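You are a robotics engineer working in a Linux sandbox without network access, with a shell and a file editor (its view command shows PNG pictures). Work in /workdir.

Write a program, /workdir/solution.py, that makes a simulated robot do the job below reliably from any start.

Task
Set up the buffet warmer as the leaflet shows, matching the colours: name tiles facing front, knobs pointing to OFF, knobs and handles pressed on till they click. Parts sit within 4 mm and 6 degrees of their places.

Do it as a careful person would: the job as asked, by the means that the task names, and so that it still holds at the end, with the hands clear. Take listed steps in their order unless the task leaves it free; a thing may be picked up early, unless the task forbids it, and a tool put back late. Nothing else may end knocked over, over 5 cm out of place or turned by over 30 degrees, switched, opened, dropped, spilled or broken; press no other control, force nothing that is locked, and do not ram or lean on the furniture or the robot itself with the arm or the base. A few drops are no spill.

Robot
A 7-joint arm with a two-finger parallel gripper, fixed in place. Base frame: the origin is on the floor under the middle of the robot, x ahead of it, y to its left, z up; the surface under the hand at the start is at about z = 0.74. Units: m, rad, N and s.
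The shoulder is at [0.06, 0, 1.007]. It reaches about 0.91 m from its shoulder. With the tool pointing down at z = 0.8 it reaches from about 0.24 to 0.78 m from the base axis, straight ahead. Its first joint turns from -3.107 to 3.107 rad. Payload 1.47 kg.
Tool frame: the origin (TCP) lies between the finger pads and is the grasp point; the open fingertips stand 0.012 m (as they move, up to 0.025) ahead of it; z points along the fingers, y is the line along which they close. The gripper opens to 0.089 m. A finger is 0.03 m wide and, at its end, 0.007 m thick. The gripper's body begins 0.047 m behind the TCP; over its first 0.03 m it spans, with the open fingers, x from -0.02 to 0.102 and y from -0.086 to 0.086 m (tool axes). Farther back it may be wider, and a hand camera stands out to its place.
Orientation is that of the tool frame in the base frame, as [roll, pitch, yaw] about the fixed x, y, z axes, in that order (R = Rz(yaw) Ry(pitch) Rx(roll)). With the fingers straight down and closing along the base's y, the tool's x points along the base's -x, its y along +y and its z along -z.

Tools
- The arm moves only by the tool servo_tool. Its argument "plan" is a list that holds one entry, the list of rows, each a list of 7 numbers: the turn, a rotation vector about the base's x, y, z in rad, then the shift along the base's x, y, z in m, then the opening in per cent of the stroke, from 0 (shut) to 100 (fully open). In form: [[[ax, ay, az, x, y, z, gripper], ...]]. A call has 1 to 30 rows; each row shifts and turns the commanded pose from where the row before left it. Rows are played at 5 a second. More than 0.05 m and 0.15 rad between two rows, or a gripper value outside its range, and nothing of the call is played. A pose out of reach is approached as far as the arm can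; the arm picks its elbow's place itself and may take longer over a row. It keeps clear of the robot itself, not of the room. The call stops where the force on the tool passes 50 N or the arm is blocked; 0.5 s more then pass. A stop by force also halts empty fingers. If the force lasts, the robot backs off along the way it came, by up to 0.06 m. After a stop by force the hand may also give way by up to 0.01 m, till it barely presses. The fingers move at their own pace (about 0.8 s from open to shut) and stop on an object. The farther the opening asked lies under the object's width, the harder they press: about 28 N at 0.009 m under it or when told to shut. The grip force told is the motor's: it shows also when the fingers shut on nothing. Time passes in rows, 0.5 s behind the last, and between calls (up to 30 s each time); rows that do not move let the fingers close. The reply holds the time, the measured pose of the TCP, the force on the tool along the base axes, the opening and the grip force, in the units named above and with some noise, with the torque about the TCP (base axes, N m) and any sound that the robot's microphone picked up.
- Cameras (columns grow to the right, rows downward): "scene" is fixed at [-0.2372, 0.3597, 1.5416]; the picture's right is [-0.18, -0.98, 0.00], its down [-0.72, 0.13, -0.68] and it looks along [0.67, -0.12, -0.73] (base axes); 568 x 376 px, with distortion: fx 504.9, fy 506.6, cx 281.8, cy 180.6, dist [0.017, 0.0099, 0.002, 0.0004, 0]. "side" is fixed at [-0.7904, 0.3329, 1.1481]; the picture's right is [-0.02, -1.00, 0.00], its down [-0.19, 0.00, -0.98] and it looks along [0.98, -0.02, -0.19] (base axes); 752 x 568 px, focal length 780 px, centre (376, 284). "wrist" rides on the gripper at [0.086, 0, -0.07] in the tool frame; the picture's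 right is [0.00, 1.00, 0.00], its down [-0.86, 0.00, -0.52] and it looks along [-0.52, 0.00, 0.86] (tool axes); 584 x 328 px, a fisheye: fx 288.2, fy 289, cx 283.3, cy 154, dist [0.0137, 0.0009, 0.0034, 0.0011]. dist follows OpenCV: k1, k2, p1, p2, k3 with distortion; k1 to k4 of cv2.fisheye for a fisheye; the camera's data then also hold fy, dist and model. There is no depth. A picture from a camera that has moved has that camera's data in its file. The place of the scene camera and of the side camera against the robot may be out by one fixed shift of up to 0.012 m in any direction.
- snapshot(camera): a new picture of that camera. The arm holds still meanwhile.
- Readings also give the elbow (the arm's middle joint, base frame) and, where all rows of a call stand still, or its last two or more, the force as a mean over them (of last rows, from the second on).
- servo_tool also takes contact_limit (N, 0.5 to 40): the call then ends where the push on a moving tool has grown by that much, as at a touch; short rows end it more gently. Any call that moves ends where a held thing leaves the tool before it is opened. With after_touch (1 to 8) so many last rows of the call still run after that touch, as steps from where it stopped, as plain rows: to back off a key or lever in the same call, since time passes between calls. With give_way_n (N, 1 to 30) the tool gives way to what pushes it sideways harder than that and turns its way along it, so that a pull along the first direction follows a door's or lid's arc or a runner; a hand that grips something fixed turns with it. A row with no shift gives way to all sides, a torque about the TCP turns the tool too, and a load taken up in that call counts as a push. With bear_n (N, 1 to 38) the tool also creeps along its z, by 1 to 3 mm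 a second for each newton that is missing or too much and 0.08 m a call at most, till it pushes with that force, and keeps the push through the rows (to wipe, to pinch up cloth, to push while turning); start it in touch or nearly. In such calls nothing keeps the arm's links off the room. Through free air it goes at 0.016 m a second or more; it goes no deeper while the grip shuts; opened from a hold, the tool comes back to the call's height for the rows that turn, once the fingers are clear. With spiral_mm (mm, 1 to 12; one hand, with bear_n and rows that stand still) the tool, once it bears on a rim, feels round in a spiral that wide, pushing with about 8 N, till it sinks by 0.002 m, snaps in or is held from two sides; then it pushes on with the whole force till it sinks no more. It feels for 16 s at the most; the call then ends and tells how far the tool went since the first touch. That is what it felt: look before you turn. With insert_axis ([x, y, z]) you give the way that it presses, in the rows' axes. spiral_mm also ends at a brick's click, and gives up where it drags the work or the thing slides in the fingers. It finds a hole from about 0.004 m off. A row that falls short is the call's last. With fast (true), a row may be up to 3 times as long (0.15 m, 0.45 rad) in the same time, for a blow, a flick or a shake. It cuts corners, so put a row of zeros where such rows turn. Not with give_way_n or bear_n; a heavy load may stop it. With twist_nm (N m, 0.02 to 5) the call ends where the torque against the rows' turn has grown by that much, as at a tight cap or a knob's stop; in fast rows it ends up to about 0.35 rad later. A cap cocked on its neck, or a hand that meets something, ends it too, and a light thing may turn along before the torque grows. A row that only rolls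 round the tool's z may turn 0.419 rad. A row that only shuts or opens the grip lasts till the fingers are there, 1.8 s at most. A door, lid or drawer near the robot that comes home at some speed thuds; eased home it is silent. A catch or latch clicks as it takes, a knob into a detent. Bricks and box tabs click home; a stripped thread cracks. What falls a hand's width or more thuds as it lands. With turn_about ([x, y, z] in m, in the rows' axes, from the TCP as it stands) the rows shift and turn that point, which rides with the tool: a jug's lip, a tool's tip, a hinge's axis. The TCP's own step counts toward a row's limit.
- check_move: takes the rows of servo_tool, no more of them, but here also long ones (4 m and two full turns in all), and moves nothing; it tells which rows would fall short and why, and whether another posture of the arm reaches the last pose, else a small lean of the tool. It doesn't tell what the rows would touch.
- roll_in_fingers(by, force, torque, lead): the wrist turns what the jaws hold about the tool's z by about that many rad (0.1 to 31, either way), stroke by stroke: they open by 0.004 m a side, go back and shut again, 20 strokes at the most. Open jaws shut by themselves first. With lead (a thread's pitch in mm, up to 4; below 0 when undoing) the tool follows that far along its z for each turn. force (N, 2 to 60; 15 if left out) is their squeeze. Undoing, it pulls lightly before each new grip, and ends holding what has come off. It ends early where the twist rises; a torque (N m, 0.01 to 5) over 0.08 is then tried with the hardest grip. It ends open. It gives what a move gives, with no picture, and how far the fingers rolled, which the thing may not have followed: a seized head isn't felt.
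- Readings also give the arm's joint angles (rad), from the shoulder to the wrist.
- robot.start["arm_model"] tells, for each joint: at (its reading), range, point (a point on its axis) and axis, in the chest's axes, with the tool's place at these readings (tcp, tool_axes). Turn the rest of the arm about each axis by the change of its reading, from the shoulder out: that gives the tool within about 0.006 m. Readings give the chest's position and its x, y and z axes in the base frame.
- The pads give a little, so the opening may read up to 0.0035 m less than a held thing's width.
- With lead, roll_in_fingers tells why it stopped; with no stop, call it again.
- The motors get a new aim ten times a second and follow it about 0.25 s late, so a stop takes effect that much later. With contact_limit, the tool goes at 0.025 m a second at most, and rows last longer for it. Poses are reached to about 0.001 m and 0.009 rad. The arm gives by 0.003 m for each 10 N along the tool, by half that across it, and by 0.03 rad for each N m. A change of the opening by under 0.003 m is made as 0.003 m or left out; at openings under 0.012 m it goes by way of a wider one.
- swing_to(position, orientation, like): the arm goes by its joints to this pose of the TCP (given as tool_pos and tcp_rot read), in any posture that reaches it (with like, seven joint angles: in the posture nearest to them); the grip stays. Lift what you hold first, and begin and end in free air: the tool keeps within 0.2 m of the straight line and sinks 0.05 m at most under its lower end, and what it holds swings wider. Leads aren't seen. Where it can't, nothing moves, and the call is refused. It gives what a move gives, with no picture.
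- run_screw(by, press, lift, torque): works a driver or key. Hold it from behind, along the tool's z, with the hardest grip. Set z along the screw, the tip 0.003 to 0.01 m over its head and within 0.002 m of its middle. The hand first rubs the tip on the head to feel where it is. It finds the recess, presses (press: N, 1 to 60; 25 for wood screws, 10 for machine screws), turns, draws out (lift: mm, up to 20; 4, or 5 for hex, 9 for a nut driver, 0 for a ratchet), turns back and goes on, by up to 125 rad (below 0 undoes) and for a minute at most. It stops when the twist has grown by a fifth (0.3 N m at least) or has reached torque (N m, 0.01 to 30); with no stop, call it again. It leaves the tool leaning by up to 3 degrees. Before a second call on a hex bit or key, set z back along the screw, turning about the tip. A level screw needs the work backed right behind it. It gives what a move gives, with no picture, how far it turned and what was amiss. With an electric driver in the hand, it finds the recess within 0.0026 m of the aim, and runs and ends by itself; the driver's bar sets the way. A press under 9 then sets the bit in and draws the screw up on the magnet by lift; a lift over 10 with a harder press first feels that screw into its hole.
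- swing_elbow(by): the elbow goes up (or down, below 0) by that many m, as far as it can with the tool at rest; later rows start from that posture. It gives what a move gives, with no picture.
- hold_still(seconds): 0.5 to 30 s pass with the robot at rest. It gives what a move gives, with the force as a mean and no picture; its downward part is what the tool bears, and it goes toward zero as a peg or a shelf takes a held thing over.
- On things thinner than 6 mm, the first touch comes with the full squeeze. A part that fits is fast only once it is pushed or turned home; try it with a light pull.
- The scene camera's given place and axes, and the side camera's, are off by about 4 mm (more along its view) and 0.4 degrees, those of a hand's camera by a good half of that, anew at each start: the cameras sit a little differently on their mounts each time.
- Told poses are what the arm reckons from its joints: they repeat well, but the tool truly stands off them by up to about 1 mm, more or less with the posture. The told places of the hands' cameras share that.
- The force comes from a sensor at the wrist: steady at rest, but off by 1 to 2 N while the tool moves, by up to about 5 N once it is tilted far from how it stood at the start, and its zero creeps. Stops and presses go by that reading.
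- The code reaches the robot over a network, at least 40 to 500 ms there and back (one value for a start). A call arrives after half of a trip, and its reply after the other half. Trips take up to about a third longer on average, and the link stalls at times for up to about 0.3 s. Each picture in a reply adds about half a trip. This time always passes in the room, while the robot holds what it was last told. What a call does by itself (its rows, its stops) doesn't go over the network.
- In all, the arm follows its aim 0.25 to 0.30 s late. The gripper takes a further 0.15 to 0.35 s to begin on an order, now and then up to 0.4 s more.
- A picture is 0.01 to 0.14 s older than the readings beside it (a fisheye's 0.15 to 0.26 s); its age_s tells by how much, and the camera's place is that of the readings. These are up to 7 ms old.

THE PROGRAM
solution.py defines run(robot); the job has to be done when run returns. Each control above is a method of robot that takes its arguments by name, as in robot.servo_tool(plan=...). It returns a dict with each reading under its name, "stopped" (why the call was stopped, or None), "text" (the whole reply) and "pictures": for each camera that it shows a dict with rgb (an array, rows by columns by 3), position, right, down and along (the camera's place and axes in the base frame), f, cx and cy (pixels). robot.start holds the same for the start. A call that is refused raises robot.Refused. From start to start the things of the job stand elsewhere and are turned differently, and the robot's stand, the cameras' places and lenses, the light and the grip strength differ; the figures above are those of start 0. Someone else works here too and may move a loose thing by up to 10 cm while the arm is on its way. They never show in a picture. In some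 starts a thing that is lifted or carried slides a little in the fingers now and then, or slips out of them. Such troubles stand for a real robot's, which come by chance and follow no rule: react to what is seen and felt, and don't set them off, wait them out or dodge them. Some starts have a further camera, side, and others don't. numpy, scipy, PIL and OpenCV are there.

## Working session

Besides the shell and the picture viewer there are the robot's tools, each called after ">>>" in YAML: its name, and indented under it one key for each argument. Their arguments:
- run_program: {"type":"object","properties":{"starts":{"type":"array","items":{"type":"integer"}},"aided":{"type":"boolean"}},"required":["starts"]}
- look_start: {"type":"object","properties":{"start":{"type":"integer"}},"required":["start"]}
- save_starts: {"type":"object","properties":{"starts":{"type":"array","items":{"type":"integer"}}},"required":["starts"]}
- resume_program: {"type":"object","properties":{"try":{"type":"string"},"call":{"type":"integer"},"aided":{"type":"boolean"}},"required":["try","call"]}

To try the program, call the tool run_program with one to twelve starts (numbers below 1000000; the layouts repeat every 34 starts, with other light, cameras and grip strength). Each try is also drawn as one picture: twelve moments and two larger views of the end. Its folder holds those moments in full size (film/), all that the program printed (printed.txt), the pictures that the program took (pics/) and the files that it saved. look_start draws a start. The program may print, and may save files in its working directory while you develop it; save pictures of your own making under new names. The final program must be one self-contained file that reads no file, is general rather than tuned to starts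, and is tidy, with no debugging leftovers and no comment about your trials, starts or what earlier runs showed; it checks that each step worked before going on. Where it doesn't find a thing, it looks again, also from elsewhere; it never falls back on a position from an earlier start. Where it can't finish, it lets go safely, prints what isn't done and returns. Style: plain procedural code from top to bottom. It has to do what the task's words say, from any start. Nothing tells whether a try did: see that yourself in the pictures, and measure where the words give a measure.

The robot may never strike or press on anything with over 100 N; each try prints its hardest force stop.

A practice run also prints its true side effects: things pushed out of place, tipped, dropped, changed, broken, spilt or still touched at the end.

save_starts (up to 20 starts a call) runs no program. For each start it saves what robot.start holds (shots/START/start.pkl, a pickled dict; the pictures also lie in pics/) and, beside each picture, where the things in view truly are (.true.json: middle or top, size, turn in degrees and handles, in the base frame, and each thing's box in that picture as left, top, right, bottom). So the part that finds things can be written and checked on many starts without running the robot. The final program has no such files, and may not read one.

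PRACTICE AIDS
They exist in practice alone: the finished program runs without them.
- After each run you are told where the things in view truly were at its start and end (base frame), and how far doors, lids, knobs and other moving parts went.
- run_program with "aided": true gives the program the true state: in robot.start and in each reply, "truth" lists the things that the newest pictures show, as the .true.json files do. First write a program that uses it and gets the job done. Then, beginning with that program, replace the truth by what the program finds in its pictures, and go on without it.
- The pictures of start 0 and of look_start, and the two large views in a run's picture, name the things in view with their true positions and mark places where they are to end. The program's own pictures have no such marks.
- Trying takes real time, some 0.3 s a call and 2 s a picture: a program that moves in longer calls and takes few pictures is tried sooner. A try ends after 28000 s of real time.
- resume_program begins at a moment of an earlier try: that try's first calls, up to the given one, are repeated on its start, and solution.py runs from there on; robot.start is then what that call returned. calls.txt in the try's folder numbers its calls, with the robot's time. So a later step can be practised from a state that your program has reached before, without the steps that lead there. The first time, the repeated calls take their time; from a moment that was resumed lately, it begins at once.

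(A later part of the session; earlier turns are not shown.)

```bash
cd /workdir; cat src/g_plan.py; cat dev/y.py; cat dev/none.py; cat mk; cat dev/t91.py
```

```text
# ---------------------------------------------------------------- choosing a grip

def grip(point, closing, tilts, depth, width, lean=0, cost=0, loose=0):
    """Ways to hold a part: aiming at a point of it, closing along some headings, with the hand tilted by some angles.

    The fingers' lowest corner is `depth` past the point, and the pads are `lean` off the upright. In mm and degrees.
    `loose` is how far the part may roll between the pads.
    """
    aim = pose(np.array(point) / 1000, np.radians(closing[0]) * UP) @ pose(turn=(0, np.radians(lean), 0))
    poses = [aim @ spin(np.radians(way - closing[0] - 90)) @ pose(turn=(0, np.pi + tilt, 0))
             @ pose((0, 0, (depth - 15.5 * abs(np.sin(tilt))) / np.cos(tilt) / 1000 - fingertip(width / 1000)))
             for way in closing for tilt in np.radians(tilts)]
    return [SimpleNamespace(tool=tool, width=width / 1000, cost=cost + 2 * (1 + tool[2, 2]), loose=np.radians(loose))
            for tool in poses]


def pinch(point, closing, width, reach):
    """Ways to hold a part from all sides, closing along some directions in it.

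    The fingertips go `reach` past the point: so far across the part, and so far along it. In mm.
    """
    holds = []
    for axis in np.array(closing, float):
        along = UP if abs(axis[2]) < 0.5 else np.array([1.0, 0, 0])
        plane = np.column_stack([np.cross(along, axis), along])
        for angle, hand in np.ndindex(36, 2):
            way = np.round([np.sin(angle * np.pi / 18), np.cos(angle * np.pi / 18)], 9)
            tip = (point + plane @ (np.sign(way) * (reach - 15.5 * abs(way[::-1])))) / 1000
            at_tip = frame(tip, plane @ way, np.cross(axis, plane @ way) * (1 - 2 * hand))
            tool = at_tip @ pose((0, 0, -fingertip(width / 1000)))
            holds.append(SimpleNamespace(tool=tool, width=width / 1000, cost=0, loose=0))
    return holds


AROUND = range(0, 360, 15)
GRIPS = {
    "handle": [hold for x in (0, -15, 15)
               for hold in grip((x, 0, 40), (90, 270), range(-50, 51, 10), 19.5, 17.5, cost=abs(x) / 10)]
              + grip((0, 0, 40), (90, 270), range(-30, 31, 15), 19.5, 23.3, lean=30, cost=3, loose=3)
              + grip((0, 0, 40), (90, 270), range(-30, 31, 10), 13, 24, lean=50, cost=2, loose=3),
    "knob": grip((0, 0, 23), AROUND, range(-30, 31, 10), 19, 30) + grip((0, 0, 23), AROUND, (-15, 0, 15), 16, 30, cost=1),
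    "crock": grip((43.6, 0, 70), (0, 180), range(-45, 46, 15), 15, 7, lean=4),
    "lid": grip((0, 0, 45), (0,), range(-50, 51, 10), 23, 29),
    "tile": [hold for x in (0, -10, 10) for depth in (15, 8)
             for hold in grip((x, 0, 37), (90, 270), range(-40, 41, 10), depth, 6, cost=abs(x) / 25 + (15 - depth) / 8)]
            + grip((0, 0, 42), (0, 180), range(-50, 51, 10), 21, 44, cost=2),
    "spoon": grip((0, 0, 104), (0, 180), range(-60, 61, 10), 22, 34),
}
# Further grips, for a part that does not stand upright.
X, Y, Z = np.eye(3)
PINCHES = {"handle": pinch((0, 0, 40), [Z], 16, (6.5, 15.5)) + pinch((0, 0, 40), [Y], 17.5, (15.5, 6.5)),
           "knob": pinch((0, 0, 10), [X], 30, (13.5, 8.5)),
           "tile": pinch((0, 0, 22), [X, Z], 44, (2, 14)) + pinch((0, 0, 22), [Y], 6, (6, 6)),
           "spoon": pinch((0, 0, 62), [X], 12, (2.3, 12)) + pinch((0, 0, 104), [X], 34, (2.5, 22))
                    + pinch((0, 0, 62), [Y], 6, (5, 12)),
           "crock": [], "lid": []}
# Tilts in degrees: those at which a part lies or settles on its side, and those from which it settles on its foot.
LYING = {"handle": (90,), "knob": (90, 110), "crock": (), "lid": (), "tile": (90, -90), "spoon": (90, -90)}
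UPRIGHT = {"handle": (), "knob": (0, 30), "crock": (0, 25), "lid": (0, 25), "tile": (0,), "spoon": ()}
# The turns that leave a part the same, and how far it is lifted to come free of its seat.
SAME = {"handle": (0, 180), "knob": (0,), "crock": AROUND, "lid": AROUND, "tile": (0,), "spoon": (0,)}
LIFTS = {"handle": 0.022, "knob": 0.024, "crock": 0.062, "lid": 0.026, "tile": 0.026, "spoon": 0.05}
BACK_OFF = pose((0, 0, -0.07))
PLAY_TO_TAKE, PLAY_TO_LET_GO, HOVER = 0.012, 0.0055, 0.015


def same_poses(kind, where):
    """The poses in which a part looks the same. A knob's pointer counts only while it is on top."""
    return [where @ spin(turn) for turn in np.radians(AROUND if kind == "knob" and where[2, 2] < 0.5 else SAME[kind])]


def station(place, hold, q, lift, room, hand):
    """Poses of part and tool, with the postures back along the fingers and above; None if a way to them is not clear."""
    goal = place @ hold.tool
    ways = follow(q, goal @ BACK_OFF), follow(q, shifted(goal, lift * UP))
    if any(way is None or clearance(way, room, hand, trust=2.5) < 0.001 for way in ways):
        return None
    return SimpleNamespace(part=place, tool=goal, back=ways[0][-1], above=ways[1][-1])


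def plan_stops(part, grips, stops):
    """The grip that serves best at all stops, and a station for each; None if there is no such grip.

    A stop is a choice of poses for the part, the play that the fingers need, and a height that must be free above.
    The cost comes from the arm's strain and from the room around the hand.
    """
    grips = [hold for hold in grips if all(any(T[2] @ hold.tool[:, 2] < -0.4 for T in places) for places, _, _ in stops)]
    if not grips:
        return None
    room, weighed = obstacles(part), set()
    goals = [np.array([[T @ hold.tool for T in places] for hold in grips]) for places, _, _ in stops]
    q, costs = [np.zeros((*each.shape[:2], 7)) for each in goals], [np.full(each.shape[:2], np.inf) for each in goals]
    for n, each in enumerate(goals):
        from_above = each[..., 2, 2] < -0.4
        q[n][from_above], costs[n][from_above] = postures(each[from_above])
    while True:
        total = sum(each.min(1) for each in costs) + [hold.cost for hold in grips]
        best = total.argmin()
        if not np.isfinite(total[best]):
            return None
        picks = [(n, best, each[best].argmin()) for n, each in enumerate(costs)]
        hands = [hand_points(grips[best].width + slack) for _, slack, _ in stops]
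        if not weighed.issuperset(picks):
            for n, _, k in set(picks) - weighed:
                free = clearance(q[n][best, k], room, hands[n], trust=2.5)
                costs[n][best, k] += 4 * ramp(free, 0.016, 0) ** 2 if free > 0.001 else np.inf
            weighed.update(picks)
            continue
        stations = [station(stops[n][0][k], grips[best], q[n][best, k], stops[n][2], room, hands[n]) for n, _, k in picks]
        if all(stations):
            return SimpleNamespace(part=part, grip=grips[best], stations=stations, cost=total[best])
        for n, _, k in picks:
            costs[n][best, k] += 0 if stations[n] else np.inf


def plan_move(part, grips, targets, start=None):
    """How best to take a part where it is (or at another start) and to set it down at one of the targets, or None."""
    starts, lift = same_poses(part.kind, part.pose if start is None else start), LIFTS[part.kind]
    return plan_stops(part, grips, [(starts, PLAY_TO_TAKE, lift), (targets, PLAY_TO_LET_GO, lift + HOVER)])


def plan_direct(part, targets, start=None):
    """How to bring a part to the targets in one move, or None. What is pressed on needs one of its usual grips."""
    plan = plan_move(part, GRIPS[part.kind], targets, start)
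    return plan if plan or part.kind in CLICKING else plan_move(part, PINCHES[part.kind], targets, start)


def free_spots(part):
    """The three places on the table that have the most room around them and are in easy reach."""
    spots = carry(S.table_top.pose, box_points((0, -0.01, 0), (0.53, 0.14, 0), 0.02))
    merit = (np.minimum(distances(spots, obstacles(part, S.table_top)).min(0), 0.12)
             - 0.2 * abs(np.linalg.norm(spots[:, :2], axis=1) - 0.5))
    for _ in range(3):
        spot = spots[merit.argmax()]
        merit[np.linalg.norm(spots - spot, axis=1) < 0.1] = -1
        yield spot


def placings(part, spot, turns):
    """Poses in which a part, turned in one of some ways and then about the upright, touches the table at a spot."""
    poses = []
    for turned, angle in product(turns, np.radians(range(0, 360, 45))):
        points = carry(turned, part_points(part.kind))
        foot = np.r_[(points.min(0) + points.max(0))[:2] / 2, points[:, 2].min()]
        poses.append(pose(spot, angle * UP) @ shifted(turned, -foot))
    return poses


def tilted(angles):
    return [pose(turn=angle * X) for angle in np.radians(angles)]


def ready_poses(part, spot, targets):
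    """Poses from which a part can go to the targets: upright at a spot, in a rack, or with its bar over a well.

    Over a well a finger gets under the bar of a lying handle, for a slanting grip in which it can be turned upright.
    """
    poses = placings(part, spot, tilted(UPRIGHT[part.kind]))
    poses += [rack.pose @ spin(turn) for rack in parts_of(part.kind + " rack", None) for turn in (0, np.pi)]
    if part.kind == "handle":
        poses += [S.warmer.pose @ pose((x, 0, 0.076), np.radians(turn) * UP) @ pose((0, 0.055, 0)) @ ON_SIDE
                  for x, turn in ((0, 270), (-0.125, 270), (0, 90), (0.125, 90))]
    return [where for where in poses if part.kind not in LONG or plan_move(part, GRIPS[part.kind], targets, where)]


def plan_stopover(part, targets):
    """A move that brings a part nearer to a pose from which it can go to the targets, or None.

    If it cannot go to a ready pose, it is laid down so that it can next, or else moved into the open as it lies.
    """
    lying_knob = part.kind == "knob" and part.pose[2, 2] < 0.5
    grips, choices = PINCHES[part.kind] + ([] if lying_knob else GRIPS[part.kind]), []
    for spot in free_spots(part):
        choices.append((spot, ready_poses(part, spot, targets)))
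        if plan := plan_move(part, grips, choices[-1][1]):
            return plan
    for spot, ready in choices:
        halfway = placings(part, spot, [T for T in tilted(LYING[part.kind]) if T[2, :3] @ part.pose[2, :3] > -0.5])
        while plan := plan_move(part, grips, halfway):
            laid = plan.stations[1].part
            if part.kind == "knob" or plan_direct(part, targets, laid) or plan_move(part, grips, ready, laid):
                return plan
            halfway = [where for where in halfway if where is not laid]
    spots = [spot for spot, _ in choices if np.linalg.norm((spot - middle(part))[:2]) > 0.04]
    return plan_move(part, grips, placings(part, spots[0], [part.pose]))

def run(robot):
    try:
        w=[t for t in robot.start['truth'] if 'warmer' in t['name']]
        views=begin(_Robot(robot)); learn_parts(learn_scene(views)); jobs=steps(COLOURS)
        global over_crock, SHALLOW_TAPS
        if abs(S.warmer.pose[1,3]-.485)<.03 and abs(S.warmer.pose[0,3]-.614)<.03:
            GRIPS['spoon']=[g for g in GRIPS['spoon'] if g.tool[1,2]>.7 and g.tool[2,2]<-.6 and g.tool[2,0]>0]; PINCHES['spoon']=[]
            log(len(GRIPS['spoon']),'spoon grips'); do_step(*jobs[-1])
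        else:
            GRIPS['handle']=[g for g in GRIPS['handle'] if .02<g.width<.0235]
            for j in jobs[:2][::-1][:1]: do_step(*j)
        oc=over_crock
        do_step(*jobs[5]); do_step(*jobs[6])
        over_crock=lambda seat:shifted(oc(seat),S.warmer.pose[:3,0]*.0037)
        do_step(*jobs[8])
        n=[0]
        def once(seat):
            global SHALLOW_TAPS
            n[0]+=1; SHALLOW_TAPS=[(0,0)] if n[0]==1 else [(0, 0), *TAPS[2:8], (0, 0)]
            return shifted(oc(seat),S.warmer.pose[:3,1]*.004*(n[0]==1))
        over_crock=once
        do_step(*jobs[9]); inspect()
    finally: save_views()
#!/bin/sh
# mk [dev run file]
cd /workdir
if [ -n "$1" ]; then cat src/*.py dev/hooks.py $1 > solution.py; else cat src/*.py > solution.py; fi
cd /tmp && python -c "import sys; sys.path.insert(0,'/workdir'); import solution"
from t78 import *
import pickle
run='033_start162'; V=load(m,run); v=ready(m,V[74]); scene(v); m.load_arm(pickle.load(open('/workdir/shots/26/start.pkl','rb')))
p=[t for t in S.things if t.kind=='spoon' and t.colour=='green'][0]; T=[S.warmer.pose@m.steps(m.COLOURS)[-1][2]]
for g in m.GRIPS['spoon']:
    pl=m.plan_move(p,[g],T)
    if pl: print('%.1f'%pl.cost,np.round(g.tool[:3,2],1),np.round(g.tool[:3,0],1),[np.round(s.back,1) for s in pl.stations],[np.round(s.above[4:],1) for s in pl.stations])
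```

```bash
cd /workdir; cat runs/036_start196/printed.txt; cat dev/t78.py; cat dev/hooks.py; cat src/a_head.py | sed -n '1,140p'; grep -n "def begin" -A22 src/*.py; grep -n "^def look" -A48 src/*.py
```

```text
the green spoon: there is no clear way for the arm
the green spoon: there is no place to look from
the green spoon: there is no place to look from
the green spoon: there is no place to look from
the green spoon: there is no place to look from
the green spoon: there is no place to look from
the green spoon: there is no place to look from
stopped: the green spoon cannot be put in its place
putting down: the hand has no room at its place
not done: the green spoon
from show import *
import re
m=lib(); S=m.S
def scene(v):
    S.held=None
    for t in S.things:
        if t.kind=='table': S.table_top=t
        if t.kind=='warmer': S.warmer=t
        if t.kind=='leaflet': S.leaflet=t
    S.things=[t for t in S.things if t.kind!='unseen']
    S.frame=S.warmer.pose@m.spin(np.pi*(S.warmer.pose[:2,1]@S.warmer.pose[:2,3]<0)); S.back=S.table_top.pose[:3,1]
def cases(runs):
    for run in runs:
        txt=open(f'/workdir/runs/{run}/log.txt').read(); V=load(m,run)
        for blk in txt.split('DROP')[1:]:
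            x=re.search(r'v(\d+) SEARCH (\w+) (\w+) fallen True \[(.*?)\]',blk); k=int(x[1]); views=[ready(m,v) for v in V[k:k+3]]; scene(views[0])
            yield run[-2:]+':%d'%k,x[2],None if x[3]=='None' else x[3],views,m.carry(S.warmer.pose,np.array(x[4].split(),float)/1e3)
if __name__=='__main__':
  ims=[]
  for name,kind,col,views,lost in cases(sys.argv[2:]):
    p=m.new_thing(kind,np.eye(4),col); t0=time.time(); got=[]
    m.locate=lambda part:got.append(part.pose)
    ff=m.fit_freely; res=[]
    def fit_freely(*a): res.append(ff(*a)); return res[-1]
    m.fit_freely=fit_freely
    m.find_fallen(p,m.new_area(m.frame(np.r_[lost[:2],.74],m.UP,S.frame[:3,0]),(.22,.22),views,.004)); m.fit_freely=ff
    out=[]
    for P in got:
        p.pose=P; e=[e for e in res[0] if e[2] is P][0]; out.append('%.0f %.2f %s t%.0f'%(e[0],e[1],np.round(m.carry(np.linalg.inv(S.warmer.pose),m.middle(p))*1e3),np.degrees(np.arccos(np.clip(P[2,2],-1,1)))))
    print(name,kind,'%.0fs'%(time.time()-t0),' | '.join(out),flush=True)
    p.pose=got[0] if got else m.pose(lost)
    v=views[0]; im=overlay(m,v,[p] if got else [],1.7); z=130; o=(np.clip(m.project(v,m.middle(p))-z/2,0,[584-z,328-z])*1.7).astype(int); im=im[o[1]:o[1]+220,o[0]:o[0]+220].copy(); cv2.putText(im,name,(3,14),0,.45,(255,255,0),1); ims.append(im)
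  np.save('/tmp/%s.npy'%sys.argv[1],ims)


import pickle,re,os
np.set_printoptions(precision=1,suppress=True,linewidth=190)
_LOG=open('log.txt','w',buffering=1); _N=[0]; _V=[]
def log(*a): print(*a,file=_LOG)
_print=print
def print(*a,**k):
    if 'file' not in k: _print(*a,file=_LOG)
    _print(*a,**k)
def rel(T,F=None):
    X=np.linalg.inv(S.warmer.pose if F is None else F)@T
    return '%s r%s'%(X[:3,3]*1e3,np.degrees(Rotation.from_matrix(X[:3,:3]).as_rotvec()))
_play=play
def play(rows,**o):
    a=S.tool; r=_play(rows,**o); _N[0]+=1
    if o and o.get('contact_limit') not in (2.5,3,6,9) and o.get('bear_n') not in(2,) or r['stopped'] and o.get('contact_limit') not in(2.5,3) or 'heard' in r['text'] or len(rows)==2 and S.opening==0 and not np.any(rows):
        extra=[l for l in r['text'].split('\n') if not re.match(r'(time_s|tool_pos|tcp_rot|force:|moment|finger_gap|grip_force|joint angles|elbow|chest|joints allow|mean force|stopped in|truth)',l)]
        log('    t%.0f play'%r['time_s'],o,'asked',np.sum(rows,0)[3:]*1e3,'went',(S.tool[:3,3]-a[:3,3])*1e3,'F',S.force,'gap %.1f'%(S.gap*1e3),'|',(r['stopped'] or '')[:60],' '.join(extra)[:260])
    return r
_fit=fit; _QUIET=False; _LAST=[]
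def fit(thing,views,*a,**k):
    P=thing.pose; s=_fit(thing,views,*a,**k)
    if _QUIET: _LAST.append(s); return s
    if len(views)<3 and getattr(S,'leaflet',None) is not None:
        F=S.tool if thing is S.held else S.warmer.pose; d,t=difference(P,thing.pose)
        log('    v%d fit %s %.2f'%(len(_V)-1,thing.kind,s),'d',d@F[:3,:3]*1e3,'t',np.degrees(t@F[:3,:3]),'in hand' if thing is S.held else rel(thing.pose))
        if _V: _V[-1].fits.append((thing.kind,thing.colour,P,thing.pose))
    return s
_snapshot=snapshot
def snapshot(camera='wrist'):
    v=_snapshot(camera)
    c=SimpleNamespace(**{k:x for k,x in vars(v).items() if k not in('smooth','paint','lit','open','fingers')})
    c.things=[SimpleNamespace(**vars(t),is_held=t is S.held) for t in S.things]; c.mount_error=S.mount_error; c.fits=[]; c.held=None if S.held is None else (S.held.kind,S.in_hand); _V.append(c)
    return v
def save_views(): pickle.dump((_V,S.mount),open('views.pkl','wb'))
class _Robot:
    def __init__(s,r): s.r=r
    def __getattr__(s,k): return getattr(s.r,k)
    def swing_to(s,**k):
        a=S.joints; q=np.array(k['like'])
        try: r=s.r.swing_to(**k)
        except s.r.Refused as e: log('    swing refused',a,q,np.array(k['position'])*1e3,str(e)[:200]); raise
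        if abs(np.array(r['joint angles'])-q).max()>.3: log('    swing ended in',np.array(r['joint angles']),'wanted',q)
        return r
_note=note; _TRUE={}
def note(r):
    S.reply=r; _note(r)
    for t in r.get('truth') or []:
        L=_TRUE.setdefault(t['name'],[]); c=np.array(t['centre'])
        if np.linalg.norm(c-S.tool[:3,3])<.11 and S.gap<.05 and S.opening==0: continue
        if not any(np.linalg.norm(c-x)<.004 for x in L):
            if r['time_s']>70 or L and not any(k in t['name'] for k in('knob','lid')): log('    t%.0f NEWPOS'%r['time_s'],t['name'],c*1e3,'tilt',t['tilt'],'yaw',t['yaw'],'tool',S.tool[:3,3]*1e3,'was',[x*1e3 for x in L[-3:] if np.linalg.norm(c-x)<.15])
            L.append(c)
    return r
def true_of(part,r=None):
    T=(r or S.reply).get('truth') or []
    T=[t for t in T if part.kind==t['name'].split()[-1] and (part.colour is None or part.colour in t['name'])]
    if not T: return None
    mid=carry(part.pose,np.array([0,-.0225*(part.kind=='warmer'),dict(knob=10,crock=38,lid=23.5,tile=22,spoon=64,warmer=43)[part.kind]/1e3]))
    t=min(T,key=lambda t:np.linalg.norm(t['centre']-mid))
    return t,np.array(t['centre'])-mid,(t['yaw']-np.degrees(heading(part.pose[:,0]))+180)%360-180
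def versus(part,tag,F):
    x=true_of(part)
    if x: log('      TRUE %s-est'%tag,x[1]@F[:3,:3]*1e3,'yaw %.1f tilt'%x[2],x[0]['tilt'])
_mih=measure_in_hand
def measure_in_hand(view):
    r=_mih(view); log('      slid',(S.in_hand[:3,3]-S.as_gripped[:3,3])*1e3); play([np.zeros(6)]) if 'truth' in S.reply else 0; versus(S.held,'in hand',S.tool); return r
_take=take
def take(plan,view):
    p=plan.part; log('t%.0f TAKE'%S.reply['time_s'],p.kind,p.colour,'cost %.1f'%plan.cost,'w%.0f'%(plan.grip.width*1e3),'grip z',plan.grip.tool[:3,2],'x',plan.grip.tool[:3,0],'at',rel(p.pose),plan.stations[0].back); return _take(plan,view)
_put=put
def put(place):
    p=S.held
    try: _put(place)
    finally:
        if S.held is None and 'truth' in S.reply:
            play([np.zeros(6)]); X=p.pose; p.pose=S.warmer.pose@place; versus(p,'placed',S.warmer.pose); p.pose=X
_td=touch_down
def touch_down(goal):
    _td(goal); W=S.warmer.pose[:3,:3]; X=np.linalg.inv(S.warmer.pose)@S.tool@S.in_hand
    log('      above %.1f'%((S.tool[2,3]-goal[2,3])*1e3),'at',X[:2,3]*1e3,'%.1f'%np.degrees(heading(X[:,0])),'F',S.force@W,'off',(difference(goal,S.tool)[0]@W)[:2]*1e3,'gap %.1f'%(S.gap*1e3))
_lp=learn_parts
def learn_parts(views):
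    _lp(views); log('t%.0f known'%S.reply['time_s'],len(S.things),'mount',rel(S.mount_error,np.eye(4)))
_bf=best_fit
def best_fit(thing,views,starts,*o):
    global _QUIET
    if _QUIET or len(starts)==1: return _bf(thing,views,starts,*o)
    _QUIET=True; s=_bf(thing,views,starts,*o); _QUIET=False; d,t=difference(starts[0],thing.pose); F=S.warmer.pose
    log('    v%d fit %s %.2f'%(len(_V)-1,thing.kind,s),'d',d@F[:3,:3]*1e3,'t',np.degrees(t@F[:3,:3]),rel(thing.pose),np.array(_LAST)*100); _LAST.clear()
    _V[-1].fits.append((thing.kind,thing.colour,starts[0],thing.pose)); return s
_shows=shows
def shows(part,view):
    r=_shows(part,view); log('      shows %.2f'%r); return r
_cs=check_seat
def check_seat(part,seat,views):
    global _QUIET
    _QUIET=True; _LAST.clear(); ok=False; n=len(_V)
    try: _cs(part,seat,views); ok=True
    finally:
        _QUIET=False; X=part.pose; s=max(_LAST[:9 if part.kind in LONG else 1]); _LAST.clear(); _V[n-1].fits.append((part.kind,part.colour,seat,X))
        log('    v%d SITS'%(n-1),part.kind,part.colour,ok,'%.2f'%s,(middle(part)-middle(new_thing(part.kind,seat)))@S.warmer.pose[:3,:3]*1e3,np.degrees(difference(seat,X)[1])@S.warmer.pose[:3,:3])
_ff=fit_freely
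def fit_freely(part,views,starts):
    global _QUIET
    q=_QUIET; _QUIET=True; n=len(_LAST); r=_ff(part,views,starts); _QUIET=q; del _LAST[n:]
    log('    v%d FREE'%(len(_V)-1),part.kind,'; '.join('%.0f %.2f %s'%(a,b,rel(c)) for a,b,c in r[:2])); return r
_loc=locate
def locate(part,*a):
    P=part.pose; r=_loc(part,*a); _V[-1].fits.append((part.kind,part.colour,P,part.pose))
    log('t%.0f v%d LOCATE'%(S.reply['time_s'],len(_V)-1),part.kind,part.colour,r,rel(part.pose),'tilt %.0f'%np.degrees(np.arccos(np.clip(part.pose[2,2],-1,1))))
    if 'truth' in S.reply and part.kind!='handle': play([np.zeros(6)]); versus(part,'located',S.warmer.pose)
    return r
_se=search
def search(lost):
    log('t%.0f v%d SEARCH'%(S.reply['time_s'],len(_V)),lost.kind,lost.colour,'fallen',lost.fallen,rel(lost.pose)); return _se(lost)
_ps=plan_stopover
def plan_stopover(part,targets):
    import time; t=time.time(); r=_ps(part,targets); log('    STOPOVER',part.kind,'%.0fs'%(time.time()-t),r and (rel(r.stations[1].part),'cost %.1f'%r.cost)); return r
_rp=read_pointer
def read_pointer(k,views):
    P=k.pose; r=_rp(k,views)
    if k.pose[2,3]>.76: log('      pointer',r,'%.1f'%np.degrees(difference(P,k.pose)[1][2]))
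    return r
_run=run
def run(robot):
    try: _run(_Robot(robot))
    finally: save_views()
def restore(robot,run,k):
    """state of the program at view k of a run"""
    V,mount=pickle.load(open('/workdir/runs/%s/views.pkl'%run,'rb')); v=V[k]
    st=pickle.load(open('/workdir/shots/%d/start.pkl'%(int(run.split('start')[1])%34),'rb'))
    S.robot=_Robot(robot); S.clicked=False; S.held=None; S.lost=None; load_arm(robot.start if 'arm_model' in robot.start else st)
    S.mount,S.mount_error,S.white,S.things=mount,v.mount_error,v.white,v.things
    S.opening=0 if v.held else 100*min(v.gap/STROKE,1)
    for t in S.things:
        if t.kind=='warmer': S.warmer=t
        if t.kind=='table': S.table_top=t; S.back=t.pose[:3,1]
        if t.kind=='leaflet': S.leaflet=t
        if t.is_held: S.held=t
        del t.is_held; t.fallen=getattr(t,'fallen',False)
    S.frame=S.warmer.pose@spin(np.pi*(S.warmer.pose[:2,1]@S.warmer.pose[:2,3]<0))
    if v.held:
        S.in_hand=S.as_gripped=v.held[1]; S.grip=SimpleNamespace(tool=np.linalg.inv(S.in_hand),width=v.gap,cost=0,loose=0); S.gripped_gap=v.gap; S.taken_from=None
    r=_note(S.robot.servo_tool(plan=[[[0.]*6+[S.opening]]])); S.reply=r
    return v
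"""Set up the buffet warmer as its leaflet shows.

The hand camera finds the warmer and the parts. Each part is then looked at again, picked up, measured in
the fingers, set into its place and checked: handles, knobs, crocks, lids, name tiles, spoons. A part that
has been moved or has slipped out is searched for and, where it lies badly, turned upright first.
Poses are 4 x 4 matrices in the base frame; lengths are in metres.
"""
from contextlib import suppress
from functools import lru_cache
from itertools import islice, product
from types import SimpleNamespace

import cv2
import numpy as np
from scipy.ndimage import maximum_filter
from scipy.spatial.transform import Rotation

UP = np.array([0.0, 0.0, 1.0])
TABLE_HEIGHT = 0.74
STROKE = 0.089

S = SimpleNamespace()  # all that the program knows of the robot and the table


class Failed(Exception):
    """A step did not work; the message says why."""


class NoWay(Failed):
    """The arm cannot get somewhere without touching something."""


# ---------------------------------------------------------------- shapes

# Solids are (form, centre, half sizes) in mm, in the frame of their thing: origin under its middle, x to the
# right, y to the back, z up, as it stands on the finished warmer.
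WELLS = (-125, 0, 125)
BODY = ([("box", (0, -32, 12.5), (215, 94, 12.5)), ("box", (0, -94, 16), (215, 32.5, 16))]
        + [("box", (0, y, 38), (215, 20, 38)) for y in (-42, 42)]
        + [("box", (x, 0, 38), (half, 62, 38)) for x, half in ((-192, 23), (-62.5, 18.5), (62.5, 18.5), (192, 23))])
SHAPES = {
    "warmer": BODY + [("box", (x - 27, -95, 39), (27, 8, 7)) for x in WELLS]
              + [("box", (x, 72, 56), (11, 10, 20)) for x in WELLS]
              + [("disc", (x + 30, -95, 38), (3, 3, 6)) for x in WELLS]
              + [("disc", (x, y, 81), (4, 4, 5)) for x in (-200, 200) for y in (-36, 36)],
    "handle": [("box", (0, 0, 40), (45, 8.5, 8))] + [("disc", (x, 0, 16), (9.5, 9.5, 16)) for x in (-36, 36)],
    "knob": [("disc", (0, 0, 10), (15, 15, 10))],
    "crock": [("disc", (0, 0, 38), (48, 48, 38))],
    "lid": [("disc", (0, 0, 13), (49.5, 49.5, 2)), ("disc", (0, 0, 39), (14.5, 14.5, 8)),
            ("disc", (0, 0, 23), (9, 9, 8)), ("disc", (0, 0, 8), (41, 41, 8))],
    "tile": [("box", (0, 0, 22), (22, 3, 22))],
    "spoon": [("box", (0, 0, 42), (6, 3, 42)), ("bowl", (0, 0, 104), (17, 3.5, 24))],
    "tile rack": [("box", (0, 0, -6), (38, 23, 6)), ("box", (0, 0, 7), (27, 8, 7))],
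    "spoon rack": [("box", (0, 0, -6), (31, 23, 6)), ("box", (0, 0, 15), (11, 8, 15))],
    "leaflet": [("box", (0, 65, 151), (212, 65, 152))],
    "table": [("box", (0, 0, -500), (2000, 2000, 500)), ("box", (0, 740, 0), (2000, 500, 2000))],  # with the wall
    "unseen": [("box", (0, 0, 70), (2000, 2000, 70))],
}

LONG = ("handle", "tile", "spoon")  # the parts whose outline tells how they are turned
CLICKING = ("handle", "knob")

# What a camera sees of each thing: (paint, heights at which it is searched for, radius of its edges, solids).
# The paint "own" is the thing's colour.
COLOURS = ("yellow", "red", "green")
PAINTS = (*COLOURS, "light", "dark", "grey", "slate", "wood")
LOOKS = {
    "warmer": [("dark", (75,), 0, [("disc", (x, 0, 75.7), (49.2, 49.2, 0)) for x in WELLS]),
               ("light", (75,), 0, [("box", (0, 0, 75.7), (215, 62, 0))])],
    "handle": [("slate", (44,), 2.5, [("box", (0, 0, 39.9), (44.9, 8.5, 7.8))]
                + [("disc", (x, 0, z), (r, r, h)) for x in (-36, 36) for z, r, h in ((7, 9.6, 7), (24, 8.6, 15))])],
    "knob": [("light", (20,), 0, [("disc", (0, 0, 20.3), (14, 14, 0))]),
             ("grey", (), 2, [("disc", (0, 0, 10.1), (15, 15, 10.1))])],
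    "crock": [("own", (76,), 0, [("disc", (0, 0, z), (r, r, h))
                                  for z, r, h in ((70.3, 48, 6), (48, 46.5, 17), (16, 44.5, 16))]),
              ("light", (76,), 0, [("disc", (0, 0, 76.3), (43.5, 43.5, 0))])],
    "lid": [("light", (12,), 0, [("disc", (0, 0, 11.5), (49.5, 49.5, 0.6))]),
            ("dark", (45,), 1, [("disc", (0, 0, 38.6), (14.4, 14.4, 8.2)), ("disc", (0, 0, 26), (10.6, 10.6, 9))])],
    "tile": [("own", (24, 39), 0.5, SHAPES["tile"])],
    "spoon": [("own", (60, 104), 0, [("box", (0, 0, 42), (5.9, 1.7, 42)), ("bowl", (0, -2.7, 104.2), (17, 1.8, 24)),
                                     ("bowl", (0, -0.5, 104.2), (13, 3.8, 18))])],
    "leaflet": [("light", (6,), 0, [("box", (0, 0, 151), (212, 0.5, 152))])],
    "table": [("wood", (0,), 0, [("box", (0, 0, 0), (619, 235, 0))])],
}


# ---------------------------------------------------------------- poses

def unit(v):
    return v / (np.linalg.norm(v, axis=-1, keepdims=True) + 1e-12)


def pose(position=(0, 0, 0), turn=(0, 0, 0)):
    """The pose at a position, turned by a rotation vector."""
    T = np.eye(4)
    T[:3, :3] = cv2.Rodrigues(np.array(turn, float))[0]
    T[:3, 3] = position
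    return T


def spin(angle):
    return pose(turn=(0, 0, angle))


def frame(position, z, x):
    """The pose whose z axis is z and whose x axis is as near to x as it can be."""
    z = unit(np.array(z, float))
    x = unit(x - z * np.dot(x, z))
    T = pose(position)
    T[:3, :3] = np.column_stack([x, np.cross(z, x), z])
    return T


def shifted(T, step):
    return pose(step) @ T


def carry(T, points):
    return points @ T[:3, :3].T + T[:3, 3]


def difference(A, B):
    """The shift and the turn (base axes) that lead from pose A to pose B."""
    return B[:3, 3] - A[:3, 3], Rotation.from_matrix(B[:3, :3] @ A[:3, :3].T).as_rotvec()


def between(A, B, share):
    step, turn = difference(A, B)
    T = pose(turn=turn * share) @ A
    T[:3, 3] = A[:3, 3] + step * share
    return T


def heading(v):
    return np.arctan2(v[1], v[0])


def new_thing(kind, where, colour=None):
    return SimpleNamespace(kind=kind, pose=where, colour=colour, place=None, racked=False, fallen=False)

src/f_survey.py:162:def begin(robot):
src/f_survey.py-163-    S.robot, S.opening, S.white, S.mount_error = robot, 100, None, np.eye(4)
src/f_survey.py-164-    S.things, S.held, S.lost, S.clicked = [], None, None, False
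src/f_survey.py-165-    note(robot.start)
src/f_survey.py-166-    load_arm(robot.start)
src/f_survey.py-167-    pictures = robot.start["pictures"]
src/f_survey.py-168-    S.mount = np.linalg.inv(S.tool) @ camera_pose(pictures["wrist"])
src/f_survey.py-169-    views = [new_view(pictures["wrist"], True), new_view(pictures["scene"], False)]
src/f_survey.py-170-    S.white = views[0].white
src/f_survey.py-171-    return views
src/c_cam.py:90:def look(target, distance, lean=0.0, roll=0.0, part=None, way=None):
src/c_cam.py-91-    """Take a picture of a point from about a distance, looking down and by about `lean` to the back (or another way).
src/c_cam.py-92-
src/c_cam.py-93-    The point shows above the middle of the picture, clear of the fingers. Little should hide the `part`.
src/c_cam.py-94-    """
src/c_cam.py-95-    goals, costs, outward = [], [], unit((target - S.shoulder) * [1, 1, 0])
src/c_cam.py-96-    way = S.back if way is None else way
src/c_cam.py-97-    for more_lean in (0, 0.2, 0.4, 0.6, -0.25, -0.5, -0.8):
src/c_cam.py-98-        sight = unit(np.tan(lean) * way + np.tan(more_lean) * outward - UP)
src/c_cam.py-99-        for further in (1, 1.25, 1.65):
src/c_cam.py-100-            camera = frame(target - further * distance * sight, sight, np.cross(way, UP))
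src/c_cam.py-101-            hidden = crossed(carry(part.pose, part_points(part.kind)), camera[:3, 3], occluders(part)).mean() if part else 0
src/c_cam.py-102-            for more_roll in (0, -0.4, 0.4, -0.9, 0.9, -1.5, 1.5, np.pi):
src/c_cam.py-103-                goals.append(camera @ spin(roll + more_roll) @ pose(turn=(-0.18, 0, 0)) @ np.linalg.inv(S.mount))
src/c_cam.py-104-                costs.append(3 * abs(more_lean) + 1.6 * abs(more_roll) ** 0.5 + 4 * (further - 1) + 12 * hidden)
src/c_cam.py-105-    q, strains = postures(goals)
src/c_cam.py-106-    costs, room, hand = strains + costs, obstacles(), hand_and_load()
src/c_cam.py-107-    for k in np.argsort(costs):
src/c_cam.py-108-        if strains[k] < 5 and clearance(q[k], room, hand) > 0.035:
src/c_cam.py-109-            with suppress(NoWay):
src/c_cam.py-110-                travel(goals[k], q[k])
src/c_cam.py-111-                return snapshot()
src/c_cam.py-112-    raise NoWay("there is no place to look from")
--
src/e_search.py:64:def look_points(kind):
src/e_search.py-65-    return np.vstack([box_points(centre, half, 1000) for *_, shapes in LOOKS[kind] for _, centre, half in shapes]) / 1000
src/e_search.py-66-
src/e_search.py-67-
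src/e_search.py-68-def overlaps(thing):
src/e_search.py-69-    """Whether a part would stand in something that is known to be there."""
src/e_search.py-70-    others = [(other.pose, SHAPES[other.kind]) for other in S.things if other is not thing and other.kind != "unseen"]
src/e_search.py-71-    return any(distances(carry(thing.pose, points), solids(others)).min() < -depth
src/e_search.py-72-               for points, depth in ((part_points(thing.kind), 0.005), (core_points(thing.kind), 0)))
src/e_search.py-73-
src/e_search.py-74-
src/e_search.py-75-def find_parts(kind, colour, area, count):
src/e_search.py-76-    """Look for up to `count` parts of a kind and colour that are not known yet; they are added to the known things."""
src/e_search.py-77-    found = []
src/e_search.py-78-    for rest, turns in RESTS[kind]:
src/e_search.py-79-        tried = 0
src/e_search.py-80-        for where, score in candidates(kind, colour, area, rest, turns):
src/e_search.py-81-            part = new_thing(kind, where, colour)
src/e_search.py-82-            part.racked = rest is RACKED
src/e_search.py-83-            if overlaps(part) or (colour and colour_of(part, area.views) != colour):
src/e_search.py-84-                continue
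src/e_search.py-85-            found.append((score + fit(part, area.views, (0.005, 0.005, 0, 0, 0, 0.2 * (kind in LONG)), (4, 3, 2)), part))
src/e_search.py-86-            tried += 1
src/e_search.py-87-            if tried == count + 3:
src/e_search.py-88-                break
src/e_search.py-89-    parts = []
src/e_search.py-90-    for merit, part in sorted(found, key=lambda entry: -entry[0]):
src/e_search.py-91-        if len(parts) < count and merit > {"crock": 0.27, "handle": 0.57}.get(kind, 0.65) and not overlaps(part):
src/e_search.py-92-            if kind == "knob":
src/e_search.py-93-                read_pointer(part, area.views)
src/e_search.py-94-            parts.append(part)
src/e_search.py-95-            S.things.append(part)
src/e_search.py-96-    return parts
src/e_search.py-97-
src/e_search.py-98-
src/e_search.py-99-def find_fixture(kind, area, rest, turns):
src/e_search.py-100-    """The warmer, the table or the leaflet where it shows best in an area, and how well it shows."""
src/e_search.py-101-    found = []
src/e_search.py-102-    for (where, score), _ in zip(candidates(kind, None, area, rest, turns), range(3)):
src/e_search.py-103-        thing = new_thing(kind, where)
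src/e_search.py-104-        found.append((score + fit(thing, area.views, (0.02, 0.02, 0, 0, 0, 0.05), (8, 6, 4, 2)), thing))
src/e_search.py-105-    return max(found, key=lambda entry: entry[0])[::-1]
src/e_search.py-106-
src/e_search.py-107-
src/e_search.py-108-def paints_of(thing):
src/e_search.py-109-    return [thing.colour if paint == "own" else paint for paint, *_ in LOOKS[thing.kind]]
src/e_search.py-110-
src/e_search.py-111-
src/e_search.py-112-def unexplained(view, paint, lost):
```

```bash
cd /workdir; grep -n -i "refus" runs/033_start162/printed.txt runs/035_start162/printed.txt | head -8 | cut -c1-400; ls runs/036_start196/pics | tail -5
```

```text
557_wrist.png
560_wrist.json
560_wrist.png
567_wrist.json
567_wrist.png
```

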